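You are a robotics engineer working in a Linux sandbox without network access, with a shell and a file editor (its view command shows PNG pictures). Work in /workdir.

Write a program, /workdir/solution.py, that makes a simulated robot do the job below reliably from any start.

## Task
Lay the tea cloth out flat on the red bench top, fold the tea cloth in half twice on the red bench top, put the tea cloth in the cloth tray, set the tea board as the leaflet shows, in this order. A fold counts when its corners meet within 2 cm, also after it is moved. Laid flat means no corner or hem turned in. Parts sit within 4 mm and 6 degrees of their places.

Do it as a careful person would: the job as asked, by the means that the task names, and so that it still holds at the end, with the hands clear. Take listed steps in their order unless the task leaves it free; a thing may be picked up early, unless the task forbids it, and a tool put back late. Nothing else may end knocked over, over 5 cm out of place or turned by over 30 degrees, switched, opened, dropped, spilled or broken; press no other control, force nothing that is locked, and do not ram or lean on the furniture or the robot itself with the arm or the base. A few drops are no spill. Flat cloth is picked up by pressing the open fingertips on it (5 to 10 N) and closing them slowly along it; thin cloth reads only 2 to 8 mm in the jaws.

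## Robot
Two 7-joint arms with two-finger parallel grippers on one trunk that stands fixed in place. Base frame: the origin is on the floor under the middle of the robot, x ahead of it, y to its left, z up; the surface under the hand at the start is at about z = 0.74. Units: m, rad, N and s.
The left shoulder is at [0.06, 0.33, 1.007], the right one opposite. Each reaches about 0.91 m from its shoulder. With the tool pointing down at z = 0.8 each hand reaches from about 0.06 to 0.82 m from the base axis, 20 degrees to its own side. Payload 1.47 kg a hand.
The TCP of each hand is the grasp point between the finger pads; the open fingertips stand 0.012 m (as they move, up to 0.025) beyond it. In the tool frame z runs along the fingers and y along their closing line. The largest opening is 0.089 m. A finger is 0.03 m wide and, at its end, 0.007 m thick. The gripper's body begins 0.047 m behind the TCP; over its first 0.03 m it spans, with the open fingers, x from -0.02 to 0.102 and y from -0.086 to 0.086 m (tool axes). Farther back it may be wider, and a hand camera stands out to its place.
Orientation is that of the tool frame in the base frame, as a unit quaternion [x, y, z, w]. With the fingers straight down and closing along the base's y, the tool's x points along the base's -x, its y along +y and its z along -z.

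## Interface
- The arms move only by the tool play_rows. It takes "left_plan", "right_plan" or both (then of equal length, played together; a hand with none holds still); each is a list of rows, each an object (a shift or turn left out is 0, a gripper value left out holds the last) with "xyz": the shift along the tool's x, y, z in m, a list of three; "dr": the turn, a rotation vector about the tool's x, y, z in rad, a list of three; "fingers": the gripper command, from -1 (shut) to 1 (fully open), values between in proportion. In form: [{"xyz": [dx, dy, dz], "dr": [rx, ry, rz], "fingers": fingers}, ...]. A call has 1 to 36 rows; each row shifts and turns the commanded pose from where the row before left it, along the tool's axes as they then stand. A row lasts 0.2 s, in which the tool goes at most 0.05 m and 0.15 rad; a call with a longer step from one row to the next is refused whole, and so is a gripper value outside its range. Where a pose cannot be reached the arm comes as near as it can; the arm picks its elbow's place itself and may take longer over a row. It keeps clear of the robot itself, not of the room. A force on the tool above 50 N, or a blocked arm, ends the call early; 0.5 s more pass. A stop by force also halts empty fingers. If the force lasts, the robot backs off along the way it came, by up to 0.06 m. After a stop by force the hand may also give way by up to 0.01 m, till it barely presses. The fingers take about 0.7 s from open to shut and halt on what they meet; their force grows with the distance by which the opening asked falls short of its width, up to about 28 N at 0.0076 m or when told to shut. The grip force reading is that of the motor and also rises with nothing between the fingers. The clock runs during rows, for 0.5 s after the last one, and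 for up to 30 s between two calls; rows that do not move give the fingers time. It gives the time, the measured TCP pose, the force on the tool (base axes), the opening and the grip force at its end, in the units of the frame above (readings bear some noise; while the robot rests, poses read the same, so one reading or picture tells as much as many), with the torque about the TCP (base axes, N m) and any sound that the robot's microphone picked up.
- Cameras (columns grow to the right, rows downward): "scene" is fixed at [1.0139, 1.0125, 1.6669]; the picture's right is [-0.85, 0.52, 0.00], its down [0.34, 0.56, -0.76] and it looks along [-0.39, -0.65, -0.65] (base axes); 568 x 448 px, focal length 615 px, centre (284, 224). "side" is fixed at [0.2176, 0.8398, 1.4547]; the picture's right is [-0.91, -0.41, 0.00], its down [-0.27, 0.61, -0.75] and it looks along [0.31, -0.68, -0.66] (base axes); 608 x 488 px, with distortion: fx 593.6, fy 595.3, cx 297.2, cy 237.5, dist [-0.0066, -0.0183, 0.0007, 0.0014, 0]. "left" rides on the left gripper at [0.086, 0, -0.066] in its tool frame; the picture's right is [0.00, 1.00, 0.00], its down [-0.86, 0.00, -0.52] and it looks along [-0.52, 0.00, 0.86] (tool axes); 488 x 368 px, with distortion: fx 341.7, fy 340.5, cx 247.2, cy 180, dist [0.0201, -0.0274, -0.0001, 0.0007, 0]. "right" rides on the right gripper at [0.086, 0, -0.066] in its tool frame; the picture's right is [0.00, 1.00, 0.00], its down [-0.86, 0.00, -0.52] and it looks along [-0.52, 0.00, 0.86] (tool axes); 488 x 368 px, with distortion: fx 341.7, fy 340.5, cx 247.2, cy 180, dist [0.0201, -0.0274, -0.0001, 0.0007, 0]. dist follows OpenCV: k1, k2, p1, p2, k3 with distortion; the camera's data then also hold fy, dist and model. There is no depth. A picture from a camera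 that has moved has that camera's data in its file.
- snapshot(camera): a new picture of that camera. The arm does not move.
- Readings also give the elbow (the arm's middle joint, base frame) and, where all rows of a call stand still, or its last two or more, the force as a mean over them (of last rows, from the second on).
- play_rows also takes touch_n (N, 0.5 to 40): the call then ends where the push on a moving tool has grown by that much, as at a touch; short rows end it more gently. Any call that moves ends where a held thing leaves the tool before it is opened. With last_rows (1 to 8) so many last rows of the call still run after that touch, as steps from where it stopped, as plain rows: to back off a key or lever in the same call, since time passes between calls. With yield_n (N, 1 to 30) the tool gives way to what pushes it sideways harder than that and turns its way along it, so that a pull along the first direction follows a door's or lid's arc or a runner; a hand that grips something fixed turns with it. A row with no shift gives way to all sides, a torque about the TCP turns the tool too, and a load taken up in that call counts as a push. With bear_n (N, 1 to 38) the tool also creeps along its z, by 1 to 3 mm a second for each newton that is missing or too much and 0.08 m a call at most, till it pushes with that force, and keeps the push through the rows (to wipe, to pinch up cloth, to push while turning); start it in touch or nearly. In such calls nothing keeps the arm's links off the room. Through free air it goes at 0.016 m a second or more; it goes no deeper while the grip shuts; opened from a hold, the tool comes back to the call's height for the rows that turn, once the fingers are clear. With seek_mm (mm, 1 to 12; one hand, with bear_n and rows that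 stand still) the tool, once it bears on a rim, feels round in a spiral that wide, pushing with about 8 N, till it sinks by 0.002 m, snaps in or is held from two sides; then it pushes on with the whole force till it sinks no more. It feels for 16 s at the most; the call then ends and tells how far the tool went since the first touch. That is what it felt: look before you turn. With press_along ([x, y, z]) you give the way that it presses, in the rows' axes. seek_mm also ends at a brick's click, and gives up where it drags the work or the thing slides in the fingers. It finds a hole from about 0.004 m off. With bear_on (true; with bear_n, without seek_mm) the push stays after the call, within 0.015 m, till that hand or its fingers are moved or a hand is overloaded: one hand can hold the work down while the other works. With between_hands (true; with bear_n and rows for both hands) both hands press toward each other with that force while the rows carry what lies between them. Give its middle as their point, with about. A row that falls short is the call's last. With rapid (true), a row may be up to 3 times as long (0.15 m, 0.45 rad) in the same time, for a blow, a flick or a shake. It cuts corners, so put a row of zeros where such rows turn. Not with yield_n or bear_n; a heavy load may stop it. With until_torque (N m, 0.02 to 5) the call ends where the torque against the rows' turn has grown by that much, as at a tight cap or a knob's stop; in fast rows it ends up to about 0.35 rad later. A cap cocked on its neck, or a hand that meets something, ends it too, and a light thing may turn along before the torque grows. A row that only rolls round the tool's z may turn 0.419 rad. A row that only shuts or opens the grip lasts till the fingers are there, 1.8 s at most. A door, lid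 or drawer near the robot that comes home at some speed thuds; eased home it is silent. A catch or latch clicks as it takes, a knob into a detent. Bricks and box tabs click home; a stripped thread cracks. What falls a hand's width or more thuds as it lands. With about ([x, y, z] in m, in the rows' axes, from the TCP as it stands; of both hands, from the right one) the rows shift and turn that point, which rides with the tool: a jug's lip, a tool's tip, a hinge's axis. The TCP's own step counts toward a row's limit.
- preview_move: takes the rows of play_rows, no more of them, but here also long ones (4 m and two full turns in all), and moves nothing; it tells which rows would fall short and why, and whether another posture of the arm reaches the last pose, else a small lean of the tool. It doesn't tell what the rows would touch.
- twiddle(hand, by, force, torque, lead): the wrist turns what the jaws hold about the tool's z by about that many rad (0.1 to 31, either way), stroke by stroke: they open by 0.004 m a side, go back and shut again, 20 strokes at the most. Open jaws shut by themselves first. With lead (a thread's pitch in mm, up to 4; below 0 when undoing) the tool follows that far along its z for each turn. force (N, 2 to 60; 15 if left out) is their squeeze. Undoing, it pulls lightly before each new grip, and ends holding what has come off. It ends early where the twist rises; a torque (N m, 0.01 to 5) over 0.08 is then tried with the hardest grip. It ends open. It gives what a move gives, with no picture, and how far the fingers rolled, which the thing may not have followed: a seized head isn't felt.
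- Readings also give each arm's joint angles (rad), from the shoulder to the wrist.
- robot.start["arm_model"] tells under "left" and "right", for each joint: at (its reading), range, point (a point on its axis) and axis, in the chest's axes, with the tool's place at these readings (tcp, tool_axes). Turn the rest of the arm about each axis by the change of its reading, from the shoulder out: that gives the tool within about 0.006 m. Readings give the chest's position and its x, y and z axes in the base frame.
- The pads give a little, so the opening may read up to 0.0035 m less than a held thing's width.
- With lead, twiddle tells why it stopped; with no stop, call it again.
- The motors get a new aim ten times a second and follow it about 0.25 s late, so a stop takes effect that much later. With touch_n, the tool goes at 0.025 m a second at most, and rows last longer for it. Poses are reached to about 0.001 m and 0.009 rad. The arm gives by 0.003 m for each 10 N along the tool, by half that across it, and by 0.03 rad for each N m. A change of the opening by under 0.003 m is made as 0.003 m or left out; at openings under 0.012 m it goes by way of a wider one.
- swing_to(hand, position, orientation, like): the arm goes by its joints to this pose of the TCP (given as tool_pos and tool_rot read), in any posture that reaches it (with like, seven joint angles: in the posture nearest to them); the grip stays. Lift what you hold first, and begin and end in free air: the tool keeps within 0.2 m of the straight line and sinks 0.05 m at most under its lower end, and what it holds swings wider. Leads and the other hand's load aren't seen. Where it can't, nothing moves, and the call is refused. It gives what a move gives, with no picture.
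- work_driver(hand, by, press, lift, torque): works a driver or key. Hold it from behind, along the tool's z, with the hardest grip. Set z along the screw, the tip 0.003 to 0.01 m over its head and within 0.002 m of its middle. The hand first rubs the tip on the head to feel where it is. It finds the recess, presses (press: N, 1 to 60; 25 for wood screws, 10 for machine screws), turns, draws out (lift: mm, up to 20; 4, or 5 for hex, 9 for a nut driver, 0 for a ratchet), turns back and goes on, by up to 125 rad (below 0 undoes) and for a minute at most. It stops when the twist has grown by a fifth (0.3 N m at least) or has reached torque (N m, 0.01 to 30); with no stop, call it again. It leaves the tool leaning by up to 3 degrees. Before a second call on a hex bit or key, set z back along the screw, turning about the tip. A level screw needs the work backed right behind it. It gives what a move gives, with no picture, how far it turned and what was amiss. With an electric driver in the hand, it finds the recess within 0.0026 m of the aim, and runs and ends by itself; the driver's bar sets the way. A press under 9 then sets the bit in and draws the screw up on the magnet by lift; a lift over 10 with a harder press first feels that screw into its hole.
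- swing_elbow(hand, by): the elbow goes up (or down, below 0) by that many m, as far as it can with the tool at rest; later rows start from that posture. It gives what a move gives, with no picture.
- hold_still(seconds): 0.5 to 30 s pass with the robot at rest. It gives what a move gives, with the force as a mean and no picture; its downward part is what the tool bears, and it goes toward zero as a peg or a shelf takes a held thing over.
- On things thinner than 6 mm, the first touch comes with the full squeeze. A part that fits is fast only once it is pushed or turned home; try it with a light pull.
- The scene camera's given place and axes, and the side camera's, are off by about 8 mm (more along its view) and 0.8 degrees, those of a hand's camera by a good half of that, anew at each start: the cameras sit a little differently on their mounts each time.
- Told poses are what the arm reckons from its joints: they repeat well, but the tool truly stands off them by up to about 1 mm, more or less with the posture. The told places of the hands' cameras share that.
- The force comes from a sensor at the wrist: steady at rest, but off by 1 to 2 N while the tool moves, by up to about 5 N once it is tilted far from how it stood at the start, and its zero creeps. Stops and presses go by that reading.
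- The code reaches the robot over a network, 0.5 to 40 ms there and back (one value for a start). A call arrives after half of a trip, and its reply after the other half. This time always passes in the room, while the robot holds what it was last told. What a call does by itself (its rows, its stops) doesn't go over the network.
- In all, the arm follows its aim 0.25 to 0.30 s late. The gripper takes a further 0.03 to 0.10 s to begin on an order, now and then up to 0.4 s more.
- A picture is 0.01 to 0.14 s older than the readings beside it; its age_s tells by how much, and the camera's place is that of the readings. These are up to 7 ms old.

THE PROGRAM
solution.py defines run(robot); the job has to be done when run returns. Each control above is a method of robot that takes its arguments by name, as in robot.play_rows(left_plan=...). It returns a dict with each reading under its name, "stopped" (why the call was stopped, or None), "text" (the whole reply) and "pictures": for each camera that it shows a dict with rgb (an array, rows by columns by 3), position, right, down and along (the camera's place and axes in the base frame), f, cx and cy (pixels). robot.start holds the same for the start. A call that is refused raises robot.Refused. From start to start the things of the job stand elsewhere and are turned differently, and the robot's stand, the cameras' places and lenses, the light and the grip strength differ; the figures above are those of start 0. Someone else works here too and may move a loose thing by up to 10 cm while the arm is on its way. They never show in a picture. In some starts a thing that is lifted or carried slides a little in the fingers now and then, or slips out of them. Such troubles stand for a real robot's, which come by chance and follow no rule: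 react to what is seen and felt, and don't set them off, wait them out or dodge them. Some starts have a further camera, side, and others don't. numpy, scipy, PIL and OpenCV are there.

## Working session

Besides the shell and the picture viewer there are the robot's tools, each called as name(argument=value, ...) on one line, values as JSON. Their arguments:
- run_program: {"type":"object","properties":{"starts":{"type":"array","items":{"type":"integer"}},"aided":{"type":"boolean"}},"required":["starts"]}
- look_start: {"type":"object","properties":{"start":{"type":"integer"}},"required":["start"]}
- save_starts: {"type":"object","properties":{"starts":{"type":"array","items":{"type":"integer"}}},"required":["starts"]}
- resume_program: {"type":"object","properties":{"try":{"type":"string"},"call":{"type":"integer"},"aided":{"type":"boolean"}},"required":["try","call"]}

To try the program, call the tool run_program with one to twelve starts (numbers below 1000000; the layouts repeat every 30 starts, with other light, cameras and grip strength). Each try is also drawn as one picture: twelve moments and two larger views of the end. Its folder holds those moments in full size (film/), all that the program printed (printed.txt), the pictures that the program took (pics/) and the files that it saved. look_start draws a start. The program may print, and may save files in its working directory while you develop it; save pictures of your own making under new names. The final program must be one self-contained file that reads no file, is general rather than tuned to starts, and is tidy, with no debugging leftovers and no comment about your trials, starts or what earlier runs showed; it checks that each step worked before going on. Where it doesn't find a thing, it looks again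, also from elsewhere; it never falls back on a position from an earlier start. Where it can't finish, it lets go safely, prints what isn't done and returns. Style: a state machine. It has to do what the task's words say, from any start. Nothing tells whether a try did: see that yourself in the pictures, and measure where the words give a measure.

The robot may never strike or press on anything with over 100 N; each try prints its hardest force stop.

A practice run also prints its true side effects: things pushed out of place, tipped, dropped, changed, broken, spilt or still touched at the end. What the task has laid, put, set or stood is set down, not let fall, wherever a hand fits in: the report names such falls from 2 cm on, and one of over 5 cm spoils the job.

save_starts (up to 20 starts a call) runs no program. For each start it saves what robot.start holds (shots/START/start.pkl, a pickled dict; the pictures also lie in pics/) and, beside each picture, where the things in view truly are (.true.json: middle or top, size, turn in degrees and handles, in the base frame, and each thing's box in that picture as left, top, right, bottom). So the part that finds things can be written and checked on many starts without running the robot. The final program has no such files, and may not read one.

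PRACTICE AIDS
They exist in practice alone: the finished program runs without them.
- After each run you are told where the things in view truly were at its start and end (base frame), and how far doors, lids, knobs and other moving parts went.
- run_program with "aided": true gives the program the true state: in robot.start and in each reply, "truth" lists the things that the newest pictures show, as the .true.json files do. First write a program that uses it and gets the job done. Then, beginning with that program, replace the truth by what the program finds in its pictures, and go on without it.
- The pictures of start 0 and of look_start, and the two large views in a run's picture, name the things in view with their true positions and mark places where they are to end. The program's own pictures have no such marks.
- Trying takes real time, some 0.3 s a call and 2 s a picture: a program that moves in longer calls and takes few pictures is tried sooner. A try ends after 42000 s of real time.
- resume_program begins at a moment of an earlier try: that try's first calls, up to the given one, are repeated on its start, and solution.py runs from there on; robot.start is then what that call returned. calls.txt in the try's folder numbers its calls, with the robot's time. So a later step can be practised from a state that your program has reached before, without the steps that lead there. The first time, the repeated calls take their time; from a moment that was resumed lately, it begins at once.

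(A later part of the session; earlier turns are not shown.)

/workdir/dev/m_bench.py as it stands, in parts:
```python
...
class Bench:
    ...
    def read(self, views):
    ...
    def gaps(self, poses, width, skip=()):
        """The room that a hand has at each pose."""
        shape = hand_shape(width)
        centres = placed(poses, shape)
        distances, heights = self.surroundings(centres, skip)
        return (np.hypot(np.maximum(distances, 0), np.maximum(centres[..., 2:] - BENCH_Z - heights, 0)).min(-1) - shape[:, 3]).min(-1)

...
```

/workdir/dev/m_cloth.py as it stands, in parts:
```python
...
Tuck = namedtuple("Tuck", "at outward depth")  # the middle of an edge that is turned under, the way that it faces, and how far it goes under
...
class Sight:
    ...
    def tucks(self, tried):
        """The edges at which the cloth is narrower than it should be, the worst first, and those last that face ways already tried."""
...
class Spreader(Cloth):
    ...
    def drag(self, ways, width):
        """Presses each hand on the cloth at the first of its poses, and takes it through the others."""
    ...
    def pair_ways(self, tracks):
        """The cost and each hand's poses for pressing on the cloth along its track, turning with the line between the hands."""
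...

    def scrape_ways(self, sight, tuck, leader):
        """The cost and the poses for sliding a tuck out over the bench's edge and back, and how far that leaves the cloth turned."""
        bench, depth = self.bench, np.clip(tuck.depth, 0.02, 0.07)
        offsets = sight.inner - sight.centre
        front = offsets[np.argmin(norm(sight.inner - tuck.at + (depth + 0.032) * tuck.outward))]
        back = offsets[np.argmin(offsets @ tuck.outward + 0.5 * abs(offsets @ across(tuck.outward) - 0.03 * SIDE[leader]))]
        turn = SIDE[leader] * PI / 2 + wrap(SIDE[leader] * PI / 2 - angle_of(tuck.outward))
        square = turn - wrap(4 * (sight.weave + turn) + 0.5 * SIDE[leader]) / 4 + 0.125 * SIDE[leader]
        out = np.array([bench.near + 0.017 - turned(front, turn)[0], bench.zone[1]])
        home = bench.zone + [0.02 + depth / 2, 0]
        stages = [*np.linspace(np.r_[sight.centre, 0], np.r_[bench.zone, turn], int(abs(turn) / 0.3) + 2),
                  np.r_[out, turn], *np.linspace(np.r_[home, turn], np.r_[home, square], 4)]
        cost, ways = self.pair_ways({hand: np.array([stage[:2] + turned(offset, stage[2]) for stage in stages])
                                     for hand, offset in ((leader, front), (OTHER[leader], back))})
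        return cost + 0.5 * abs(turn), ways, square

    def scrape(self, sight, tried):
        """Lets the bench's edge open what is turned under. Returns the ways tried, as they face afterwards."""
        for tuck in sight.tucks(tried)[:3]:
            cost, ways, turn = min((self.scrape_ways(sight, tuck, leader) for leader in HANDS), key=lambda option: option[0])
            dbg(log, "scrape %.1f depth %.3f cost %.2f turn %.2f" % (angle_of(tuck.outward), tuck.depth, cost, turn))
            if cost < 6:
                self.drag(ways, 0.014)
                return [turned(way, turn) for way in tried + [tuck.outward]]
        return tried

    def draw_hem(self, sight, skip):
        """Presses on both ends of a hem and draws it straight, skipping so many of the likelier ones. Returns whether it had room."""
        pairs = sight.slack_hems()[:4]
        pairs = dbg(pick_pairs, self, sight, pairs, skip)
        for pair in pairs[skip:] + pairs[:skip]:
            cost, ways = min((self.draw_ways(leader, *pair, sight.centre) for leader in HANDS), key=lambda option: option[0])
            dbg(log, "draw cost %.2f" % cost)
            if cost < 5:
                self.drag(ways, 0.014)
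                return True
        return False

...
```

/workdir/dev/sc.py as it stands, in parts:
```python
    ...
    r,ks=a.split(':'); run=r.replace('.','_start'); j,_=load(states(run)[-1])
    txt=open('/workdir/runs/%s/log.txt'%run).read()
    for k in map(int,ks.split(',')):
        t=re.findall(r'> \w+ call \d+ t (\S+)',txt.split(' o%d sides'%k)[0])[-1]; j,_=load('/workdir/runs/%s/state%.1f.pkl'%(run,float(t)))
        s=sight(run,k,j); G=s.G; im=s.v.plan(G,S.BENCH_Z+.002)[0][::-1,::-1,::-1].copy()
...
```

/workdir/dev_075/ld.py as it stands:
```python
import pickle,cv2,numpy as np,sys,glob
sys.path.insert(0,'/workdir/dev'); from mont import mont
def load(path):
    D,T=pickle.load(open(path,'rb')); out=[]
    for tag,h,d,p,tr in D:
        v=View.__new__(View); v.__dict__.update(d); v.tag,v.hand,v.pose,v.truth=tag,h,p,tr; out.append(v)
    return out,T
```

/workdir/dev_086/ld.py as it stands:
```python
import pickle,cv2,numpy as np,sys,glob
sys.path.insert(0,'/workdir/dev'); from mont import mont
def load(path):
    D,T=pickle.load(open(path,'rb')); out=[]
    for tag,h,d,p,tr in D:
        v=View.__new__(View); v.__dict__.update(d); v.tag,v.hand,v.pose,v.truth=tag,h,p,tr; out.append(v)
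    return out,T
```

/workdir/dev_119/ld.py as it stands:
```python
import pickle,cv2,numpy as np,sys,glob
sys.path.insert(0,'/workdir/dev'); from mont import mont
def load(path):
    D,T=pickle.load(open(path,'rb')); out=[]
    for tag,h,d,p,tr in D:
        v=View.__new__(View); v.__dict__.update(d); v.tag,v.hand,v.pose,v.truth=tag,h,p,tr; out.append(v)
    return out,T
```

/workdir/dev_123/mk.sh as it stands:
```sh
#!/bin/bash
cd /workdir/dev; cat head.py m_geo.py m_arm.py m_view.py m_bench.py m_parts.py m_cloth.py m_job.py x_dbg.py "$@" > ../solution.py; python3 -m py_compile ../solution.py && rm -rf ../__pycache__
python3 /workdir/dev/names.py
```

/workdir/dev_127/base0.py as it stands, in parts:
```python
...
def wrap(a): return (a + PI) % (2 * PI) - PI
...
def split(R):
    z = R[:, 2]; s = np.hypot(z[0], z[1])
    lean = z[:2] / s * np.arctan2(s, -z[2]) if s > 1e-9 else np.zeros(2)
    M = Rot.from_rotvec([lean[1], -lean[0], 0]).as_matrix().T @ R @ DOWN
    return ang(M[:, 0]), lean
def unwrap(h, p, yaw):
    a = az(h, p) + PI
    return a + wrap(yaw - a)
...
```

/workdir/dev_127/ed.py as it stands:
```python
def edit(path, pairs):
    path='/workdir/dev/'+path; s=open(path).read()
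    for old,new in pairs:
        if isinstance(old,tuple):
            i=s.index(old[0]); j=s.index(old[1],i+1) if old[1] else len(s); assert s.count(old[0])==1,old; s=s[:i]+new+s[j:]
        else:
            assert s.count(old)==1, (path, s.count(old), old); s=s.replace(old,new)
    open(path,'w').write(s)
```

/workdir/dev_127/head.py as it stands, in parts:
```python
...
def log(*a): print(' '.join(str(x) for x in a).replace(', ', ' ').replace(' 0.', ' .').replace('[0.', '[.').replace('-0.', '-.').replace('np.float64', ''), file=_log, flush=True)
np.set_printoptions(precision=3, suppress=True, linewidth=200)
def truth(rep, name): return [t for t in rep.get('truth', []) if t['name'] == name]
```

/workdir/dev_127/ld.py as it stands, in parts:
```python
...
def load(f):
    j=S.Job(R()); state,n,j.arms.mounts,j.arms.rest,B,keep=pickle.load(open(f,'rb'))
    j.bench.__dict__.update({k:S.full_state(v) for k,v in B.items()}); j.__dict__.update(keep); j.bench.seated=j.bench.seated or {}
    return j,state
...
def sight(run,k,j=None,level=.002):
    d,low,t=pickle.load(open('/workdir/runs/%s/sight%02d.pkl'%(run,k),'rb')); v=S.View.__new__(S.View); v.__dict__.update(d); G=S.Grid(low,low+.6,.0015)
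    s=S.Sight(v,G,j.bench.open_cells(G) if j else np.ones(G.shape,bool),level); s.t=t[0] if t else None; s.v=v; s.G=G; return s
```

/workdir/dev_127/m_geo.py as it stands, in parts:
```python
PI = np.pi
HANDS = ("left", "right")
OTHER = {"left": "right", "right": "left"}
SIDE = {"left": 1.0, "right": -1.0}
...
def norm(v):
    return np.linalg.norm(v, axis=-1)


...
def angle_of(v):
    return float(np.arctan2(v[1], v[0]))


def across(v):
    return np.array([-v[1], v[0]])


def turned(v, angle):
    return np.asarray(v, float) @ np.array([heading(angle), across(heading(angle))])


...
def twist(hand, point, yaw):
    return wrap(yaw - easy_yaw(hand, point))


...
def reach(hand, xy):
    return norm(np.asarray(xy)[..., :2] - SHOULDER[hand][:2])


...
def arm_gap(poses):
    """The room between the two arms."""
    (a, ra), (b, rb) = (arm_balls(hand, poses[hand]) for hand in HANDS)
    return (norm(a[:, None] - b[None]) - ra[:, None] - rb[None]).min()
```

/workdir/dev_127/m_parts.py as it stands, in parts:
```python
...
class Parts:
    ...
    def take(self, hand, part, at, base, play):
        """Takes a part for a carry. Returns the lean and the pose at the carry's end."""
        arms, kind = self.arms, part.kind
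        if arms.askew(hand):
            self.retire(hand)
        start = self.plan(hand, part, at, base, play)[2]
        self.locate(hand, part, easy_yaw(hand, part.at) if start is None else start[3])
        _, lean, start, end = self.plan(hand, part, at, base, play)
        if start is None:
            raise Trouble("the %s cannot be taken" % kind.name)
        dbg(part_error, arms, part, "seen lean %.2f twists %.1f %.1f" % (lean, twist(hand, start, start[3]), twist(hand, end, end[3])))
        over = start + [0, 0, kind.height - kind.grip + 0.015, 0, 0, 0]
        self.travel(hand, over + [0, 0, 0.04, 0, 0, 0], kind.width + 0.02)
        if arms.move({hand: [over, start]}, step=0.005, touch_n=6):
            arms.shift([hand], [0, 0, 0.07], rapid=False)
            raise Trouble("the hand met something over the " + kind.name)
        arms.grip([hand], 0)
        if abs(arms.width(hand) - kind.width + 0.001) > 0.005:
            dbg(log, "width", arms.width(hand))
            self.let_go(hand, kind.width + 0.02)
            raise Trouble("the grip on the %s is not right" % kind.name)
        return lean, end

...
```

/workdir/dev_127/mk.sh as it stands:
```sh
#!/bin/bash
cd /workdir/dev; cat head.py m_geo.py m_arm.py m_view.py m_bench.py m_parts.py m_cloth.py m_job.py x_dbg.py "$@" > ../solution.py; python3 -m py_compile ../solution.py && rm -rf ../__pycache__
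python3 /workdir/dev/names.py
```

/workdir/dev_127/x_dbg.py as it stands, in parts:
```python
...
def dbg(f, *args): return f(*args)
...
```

```bash
cd /workdir; cat dev/m_arm.py
```

```text
HOME = {"left": np.array([0.44, 0.45, 1.1, PI, 0, 0]), "right": np.array([0.5, -0.27, 1.1, PI, 0, 0])}


class Arms:
    """Moves both arms through lists of poses and keeps the last readings."""

    def __init__(self, robot):
        self.robot = robot
        self.last = robot.start
        self.mounts = {hand: np.zeros(6) for hand in HANDS}
        self.rest = {"left": pose_at("left", [0.42, 0.58, 1.08], PI), "right": pose_at("right", [0.5, -0.35, 1.08], PI)}

    def pose(self, hand):
        yaw, lean = attitude(Rot.from_quat(self.last[hand + "_tool_rot"]).as_matrix())
        return np.r_[self.last[hand + "_tool_pos"], yaw, lean]

    def width(self, hand):
        return self.last[hand + "_width"]

    def tip(self, hand):
        pose = self.pose(hand)
        return pose[:3] + tip_length(self.width(hand)) * rotation(pose)[:, 2]

    def call(self, control, **arguments):
        try:
            self.last = control(**arguments)
        except self.robot.Refused as refusal:
            raise Trouble("a call was refused: %s" % refusal) from None
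        return self.last["stopped"]

    def play(self, plans, **options):
        return self.call(self.robot.play_rows, **{hand + "_plan": rows for hand, rows in plans.items()}, **options)

    def rows(self, ways, step, turn):
        """Cuts ways into rows. Close to the bench, a hand sinks slowly, so that it meets nothing hard at speed."""
        tracks = {}
        for hand, way in ways.items():
            track = np.vstack([self.pose(hand), way])
            track[:, 3] = [easy_yaw(hand, p) + twist(hand, p, p[3]) for p in track]
            tracks[hand] = track
        stages = np.array(list(tracks.values()))
        legs = np.diff(stages, axis=1)
        sinks = -legs[..., 2] * (stages[:, 1:, 2] < BENCH_Z + 0.07)
        counts = np.ceil(np.max([norm(legs[..., :3]) / step, norm(legs[..., 3:]) / turn, sinks / 0.01], axis=(0, 1)) + 1e-6).astype(int)
        plans = {}
        for hand, track in tracks.items():
            poses = np.vstack([track[:1]] + [np.linspace(track[i], track[i + 1], n + 1)[1:] for i, n in enumerate(counts)])
            turns = [rotation(p) for p in poses]
            plans[hand] = [{"xyz": (turns[i].T @ (poses[i + 1, :3] - poses[i, :3])).tolist(),
                            "dr": Rot.from_matrix(turns[i].T @ turns[i + 1]).as_rotvec().tolist()}
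                           for i in range(len(poses) - 1)]
        return plans

    def move(self, ways, step=0.045, turn=0.13, width=None, **options):
        """Takes each hand through its poses. Returns why it stopped if options allow a stop."""
        ways = {hand: np.array([pose_at(hand, p[:3], p[3], p[4:]) for p in np.atleast_2d(way)]) for hand, way in ways.items()}
        if step <= 0.005:
            self.wait(0.5)
        plans = self.rows(ways, step, turn)
        if width is not None:
            for rows in plans.values():
                rows[0]["fingers"] = finger_command(width)
        for first in range(0, len(next(iter(plans.values()))), 36):
            stopped = self.play({hand: rows[first:first + 36] for hand, rows in plans.items()}, **options)
            if stopped and options:
                return stopped
            if stopped:
                raise Trouble("a move was stopped: " + str(stopped))
        for hand, way in ways.items():
            if norm(self.pose(hand)[:3] - way[-1, :3]) > (0.04 if "bear_n" in options else 0.015):
                dbg(log, "SHORT", hand, way[-1], self.pose(hand), self.last[hand + "_joint angles"])
                raise Trouble("the %s hand fell short" % hand)
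        return None

    def shift(self, hands, by, **options):
        return self.move({hand: self.pose(hand) + np.r_[by, 0, 0, 0] for hand in hands}, **options)

    def nudge(self, steps, **options):
        """Shifts each hand by its steps from where it was last told to be, as while it presses on something."""
        return self.play({hand: [{"xyz": (rotation(self.pose(hand)).T @ step).tolist()} for step in own]
                          for hand, own in steps.items()}, **options)

    def grip(self, hands, width):
        self.play({hand: [{"fingers": finger_command(width)}] for hand in hands})

    def wait(self, seconds):
        self.call(self.robot.hold_still, seconds=seconds)

    def swing(self, hand, pose):
        """Goes to a pose by the joints, into the posture with the elbow up and the wrist untwisted."""
        bearing = easy_yaw(hand, pose) - PI
        like = [-SIDE[hand] * bearing, -0.3, 0, 2.0, 0, 1.4, 0]
        self.call(self.robot.swing_to, hand=hand, position=pose[:3].tolist(), like=like,
                  orientation=Rot.from_matrix(rotation(pose)).as_quat().tolist())

    def askew(self, hand):
        """Whether an elbow has wandered aside."""
        return abs(self.last[hand + "_joint angles"][2]) > 0.5 or self.last[hand + "_elbow"][2] < SHOULDER[hand][2] + 0.2

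    def halfway(self, hand):
        """A pose on the way to the place of rest that keeps the wrist away from the shoulder."""
        pose = self.pose(hand)
        middle = (pose + self.rest[hand]) / 2
        middle[:2] += unit(middle[:2] - SHOULDER[hand][:2]) * max(0.44 - reach(hand, middle), 0)
        middle[3] = easy_yaw(hand, middle) + (twist(hand, pose, pose[3]) + twist(hand, self.rest[hand], PI)) / 2
        return middle

    def park(self, hands):
        """Takes hands that are in free air to their places of rest, and brings back their elbows.
        The right elbow comes back first, as a wall may stand on its side."""
        ways = {hand: [self.halfway(hand), self.rest[hand]] for hand in hands
                if norm(self.pose(hand)[:3] - self.rest[hand][:3]) > 0.01 and not (hand == "right" and self.askew(hand))}
        if ways:
            self.move(ways)
        for hand in filter(self.askew, hands):
            dbg(log, "straighten", hand, np.array(self.last[hand + "_joint angles"][:3]), self.pose(hand)[:3])
            if hand == "right" and arm_gap({hand: HOME[hand], "left": self.pose("left")}) > 0.1:
                self.swing(hand, HOME[hand])
                self.move({hand: self.rest[hand]})
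            else:
                self.swing(hand, self.rest[hand])

    def untangle(self):
        """Frees arms that have run into each other or to the end of a joint."""
        for hand in 2 * HANDS:
            with suppress(Trouble):
                self.shift([hand], [0, 0, 0.05], step=0.02, rapid=False)
            with suppress(Trouble):
                self.shift([hand], 0.1 * unit(HOME[hand][:3] - self.pose(hand)[:3]), step=0.02, rapid=False)
        for hand in 2 * HANDS:
            with suppress(Trouble):
                self.swing(hand, HOME[hand])

    def view(self, hand, settle=0.5):
        self.wait(settle)
        self.shot = self.robot.snapshot(camera=hand)
        view = View(self.shot["pictures"][hand], self.width(hand), self.mounts[hand])
        view.hide(*arm_balls(OTHER[hand], self.pose(OTHER[hand]), np.array(self.last[OTHER[hand] + "_elbow"])))
        return view
```

```bash
cd /workdir; cat > dev/sc2.py <<'E'
from ld import *
import re,time
for a in sys.argv[1:]:
    r,ks=a.split(':'); run=r.replace('.','_start')
    txt=open('/workdir/runs/%s/log.txt'%run).read()
    for k in map(int,ks.split(',')):
        t=re.findall(r'> \w+ call \d+ t (\S+)',txt.split(' o%d sides'%k)[0])[-1]; j,_=load('/workdir/runs/%s/state%.1f.pkl'%(run,float(t)))
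        s=sight(run,k,j); tuck=s.tucks([])[0]; print(r,k,'zone',j.bench.zone,'near',j.bench.near)
        for L in S.HANDS:
            cost,W,sq=j.spreader.scrape_ways(s,tuck,L)
            print(' ',L,'%.1f'%cost,'gap',np.round([1000*S.arm_gap(dict(zip(S.HANDS,p))) for p in zip(W['left'],W['right'])]))
            for h in S.HANDS: print('     ',h,'tw',np.round(np.unwrap([S.twist(h,p,p[3]) for p in W[h]])[[0,-5,-1]],1),'lean %.2f'%S.norm(W[h][0,4:]),'gaps',np.round(1000*j.bench.gaps(W[h],.014)).min(),'span %.3f'%S.norm(W['left'][0,:2]-W['right'][0,:2]))
E
python3 dev/sc2.py 128.390:9 130.374:4 124.378:13 124.390:18 124.374:18,21 124.384:9 | grep -v tucks
```

```text
clock 04:09:13
128.390 9 zone [0.52 0.  ] near 0.32
  left 18.4 gap [-53.  20.  83. 106. 106. 106. 107. 107. 108. 109. 109. 110. 110. 110. 110. 109. 109.]
      left tw [-1.   2.5  2. ] lean 0.13 gaps 57.0 span 0.224
      right tw [-2.5  1.   0.9] lean 0.18 gaps 81.0 span 0.224
  right 13.2 gap [ 87.  87.  86.  85.  85.  84.  84.  83.  83.  83.  47.  83.  33.  11. -13. -36.]
      left tw [ 2.6 -0.6 -0.9] lean 0.28 gaps 54.0 span 0.187
      right tw [ 1.3 -2.2 -2.3] lean 0.28 gaps 112.0 span 0.187
130.374 4 zone [0.48 0.  ] near 0.275
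  left 27.5 gap [120. 119. 104.  62.  93.  50.   3. -48. -89.]
      left tw [-2.3 -1.1 -0.7] lean 0.17 gaps 154.0 span 0.222
      right tw [-0.6 -0.1  0.6] lean 0.17 gaps 25.0 span 0.222
  right 27.7 gap [-82. -23.  37.  89. 115.  79.  26. -37. -90.]
      left tw [-1.1 -0.3 -1.1] lean 0.10 gaps 28.0 span 0.222
      right tw [1.6 2.3 1.6] lean 0.17 gaps 119.0 span 0.222
124.378 13 zone [ 0.565 -0.085] near 0.365
  left 36.0 gap [-99. -18.  58. 119. 166. 183. 183. 183. 183. 183. 183. 170. 136.  88.  25.  42.  18. -38. -87. -73.]
      left tw [-2.1  2.2  2.8] lean 0.31 gaps 37.0 span 0.316
      right tw [-2.7  1.7  2.3] lean 0.11 gaps 63.0 span 0.316
  right 31.1 gap [178. 195. 195. 195. 195. 195. 190. 162. 118. 124. 115.  46. -29. -97.]
      left tw [ 2.5  0.2 -0.6] lean 0.11 gaps 15.0 span 0.316
      right tw [ 1.  -1.7 -2.6] lean 0.11 gaps 135.0 span 0.316
124.390 18 zone [0.52 0.  ] near 0.32
  left 33.2 gap [185. 187. 187. 186. 186. 186. 175. 149. 108.  51.  67.  43.  -7. -60. -99.]
      left tw [-0.8  2.2  2.7] lean 0.11 gaps 58.0 span 0.308
      right tw [-2.4  0.1  0.6] lean 0.11 gaps 38.0 span 0.308
  right 29.3 gap [-80. -31.  44. 105. 149. 171. 172. 172. 172. 172. 172. 173. 151. 109. 118. 101. 135. 161. 173.]
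      left tw [ 2.8 -1.4 -0.9] lean 0.11 gaps 30.0 span 0.308
      right tw [ 1.6 -2.3 -1.4] lean 0.10 gaps 78.0 span 0.308
124.374 18 zone [0.48 0.  ] near 0.28
  left 28.9 gap [144. 133. 112.  83. 100.  76.  26. -37. -94.]
      left tw [-2.2 -1.3 -0.6] lean 0.10 gaps 133.0 span 0.263
      right tw [-0.7 -0.2  0.6] lean 0.10 gaps 24.0 span 0.263
  right 28.7 gap [-56. -26.  16.  55.  74.  45.  -2. -53. -94.]
      left tw [-0.6  0.  -0.6] lean 0.10 gaps 19.0 span 0.263
      right tw [1.5 2.1 1.6] lean 0.10 gaps 103.0 span 0.263
124.374 21 zone [0.48 0.  ] near 0.28
  left 15.5 gap [-48. -25.  23.  69. 107. 131. 131. 128. 131. 131. 131.]
      left tw [-0.4 -1.7 -2.3] lean 0.11 gaps 109.0 span 0.245
      right tw [ 0.1 -1.  -1.1] lean 0.11 gaps 34.0 span 0.245
  right 6.5 gap [106. 107. 107. 107. 102.  55.  86.  42.  24.   5. -18.]
      left tw [1.6 0.4 0.1] lean 0.22 gaps 47.0 span 0.198
      right tw [2.1 0.4 0.4] lean 0.22 gaps 85.0 span 0.198
124.384 9 zone [0.48  0.055] near 0.27
  left 15.1 gap [-34. -10.  44.  90. 114. 114. 114. 114. 114. 115. 115. 116. 116. 116. 114. 116. 116. 115.]
      left tw [-1.7  2.2  1.3] lean 0.13 gaps 86.0 span 0.244
      right tw [-2.8  1.1  0.8] lean 0.13 gaps 51.0 span 0.244
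  right 27.4 gap [134. 134. 133. 133. 132. 131. 127. 101.  63.  15.  53.  -3. -40. -73. -79.]
      left tw [ 2.3 -0.2 -0.7] lean 0.13 gaps 19.0 span 0.244
      right tw [ 0.7 -2.5 -2.8] lean 0.13 gaps 111.0 span 0.244
```

```bash
cd /workdir/dev; python3 - <<'E'
from ed import edit
edit('m_cloth.py',[
(("    def scrape_ways(self","    def draw_hem(self"),'''    def scrape_ways(self, sight, tuck, leader):
        """The cost and the poses for sliding a tuck out over the bench's edge and back, and how far that leaves the cloth turned.
        An edge of no depth is only turned to the front."""
        bench, depth, side = self.bench, np.clip(tuck.depth, 0.02, 0.07), SIDE[leader]
        offsets = sight.inner - sight.centre
        front = offsets[np.argmin(norm(sight.inner - tuck.at + (depth + 0.032) * tuck.outward))]
        back = offsets[np.argmin(offsets @ tuck.outward + 0.5 * abs(offsets @ across(tuck.outward) - 0.03 * side))]
        turn = side * PI / 2 + wrap(side * PI / 2 - angle_of(tuck.outward))
        square = turn - wrap(4 * (sight.weave + turn - 0.4 * side)) / 4 - 0.4 * side
        stages = np.linspace(np.r_[sight.centre, 0], np.r_[bench.zone, turn], int(abs(turn) / 0.3) + 2)
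        if tuck.depth:
            out, home = [bench.near + 0.017 - turned(front, turn)[0], bench.zone[1], turn], bench.zone + [0.02 + depth / 2, 0]
            stages = np.vstack([stages, out, np.linspace(np.r_[home, turn], np.r_[home, square], 4)])
        cost, ways = self.pair_ways({hand: np.array([stage[:2] + turned(offset, stage[2]) for stage in stages])
                                     for hand, offset in ((leader, front), (OTHER[leader], back))})
        return cost + 0.5 * abs(turn), ways, stages[-1, 2]

    def scrape(self, sight, tried):
        """Lets the bench's edge open what is turned under, or first turns it within reach. Returns the ways tried, as they face afterwards."""
        worst = sight.tucks(tried)[0]
        aside = across(worst.outward) * np.sign(worst.outward[1])
        for tuck in (worst, Tuck(sight.centre + aside * 0.15, aside, 0), Tuck(sight.centre - aside * 0.15, -aside, 0)):
            cost, ways, turn = min((self.scrape_ways(sight, tuck, leader) for leader in HANDS), key=lambda option: option[0])
            dbg(log, "scrape %.1f depth %.3f cost %.2f turn %.2f" % (angle_of(tuck.outward), tuck.depth, cost, turn))
            if cost < 6:
                self.drag(ways, 0.014)
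                return [turned(way, turn) for way in tried + [tuck.outward] * (tuck is worst)]
        return tried + [worst.outward]

''')])
E
cat > e50.py <<'E'
STOP_AT, RESUME, CAP, CORNER_SHOTS, RESUMED_STOP = ('fold',), {'fold': 'judge'}, 950, False, ('fold',)
E
./mk.sh e50.py; cd ..; python3 dev/sc.py 128.374:4 128.397:6 128.348:6 128.390:7,9 130.374:4 124.378:13 124.390:18 124.374:13,16,18,21 128.365:10 124.377:7 124.384:9 | grep scrape
```

```text
scrape 1.2 depth .111 cost 1.55 turn 1.48
scrape 1.2 depth .069 cost 1.56 turn 1.43
scrape 1.2 depth .029 cost 1.43 turn 1.50
scrape 1.4 depth .026 cost 1.33 turn 1.59
scrape -.2 depth .042 cost 13.24 turn -3.28
scrape -1.7 depth .000 cost 1.16 turn -1.41
scrape 2.3 depth .062 cost 1.02 turn -.03
scrape -.9 depth .019 cost 1.74 turn -1.59
scrape .6 depth .020 cost 2.00 turn 1.55
scrape 1.6 depth .042 cost 1.24 turn 1.61
scrape 2.5 depth .038 cost .76 turn .02
scrape 2.4 depth .043 cost .81 turn .02
scrape -1.8 depth .030 cost 6.54 turn -1.55
scrape 2.9 depth .000 cost .14 turn .27
scrape 1.2 depth .038 cost 1.44 turn 1.66
scrape 1.0 depth .045 cost 1.95 turn 1.55
scrape -.5 depth .049 cost 3.24 turn -1.66
```

```bash
cd /workdir/dev; python3 - <<'E'
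from ed import edit
edit('m_cloth.py',[
("""        back = offsets[np.argmin(offsets @ tuck.outward + 0.5 * abs(offsets @ across(tuck.outward) - 0.03 * side))]
""","""        aside = side * across(tuck.outward)
        back = offsets[np.argmin(offsets @ tuck.outward + 0.5 * abs(offsets @ aside - max(front @ aside, 0) - 0.03))]
""")])
E
./mk.sh e50.py; cd ..; python3 dev/sc.py 128.390:9 124.374:13,16,18,21 124.384:9 | grep scrape; python3 dev/mock3.py -q 107 | tail -5
```

```text
scrape -.2 depth .042 cost 2.39 turn -3.28
scrape 1.6 depth .042 cost 1.24 turn 1.61
scrape 2.5 depth .038 cost .76 turn .02
scrape 2.4 depth .043 cost .81 turn .02
scrape -1.8 depth .030 cost 1.10 turn -1.55
scrape -.5 depth .049 cost 3.24 turn -1.66
clock 04:12:21
== 107
zone [.525 .   ] near .325 far .76 parts 8
107 calls 208 time 394 cpu 11 Counter({'judge': 8, 'clear': 5, 'scrape': 3, 'smooth': 2, 'wake': 1, 'shake_out': 1, 'tow': 1})
```

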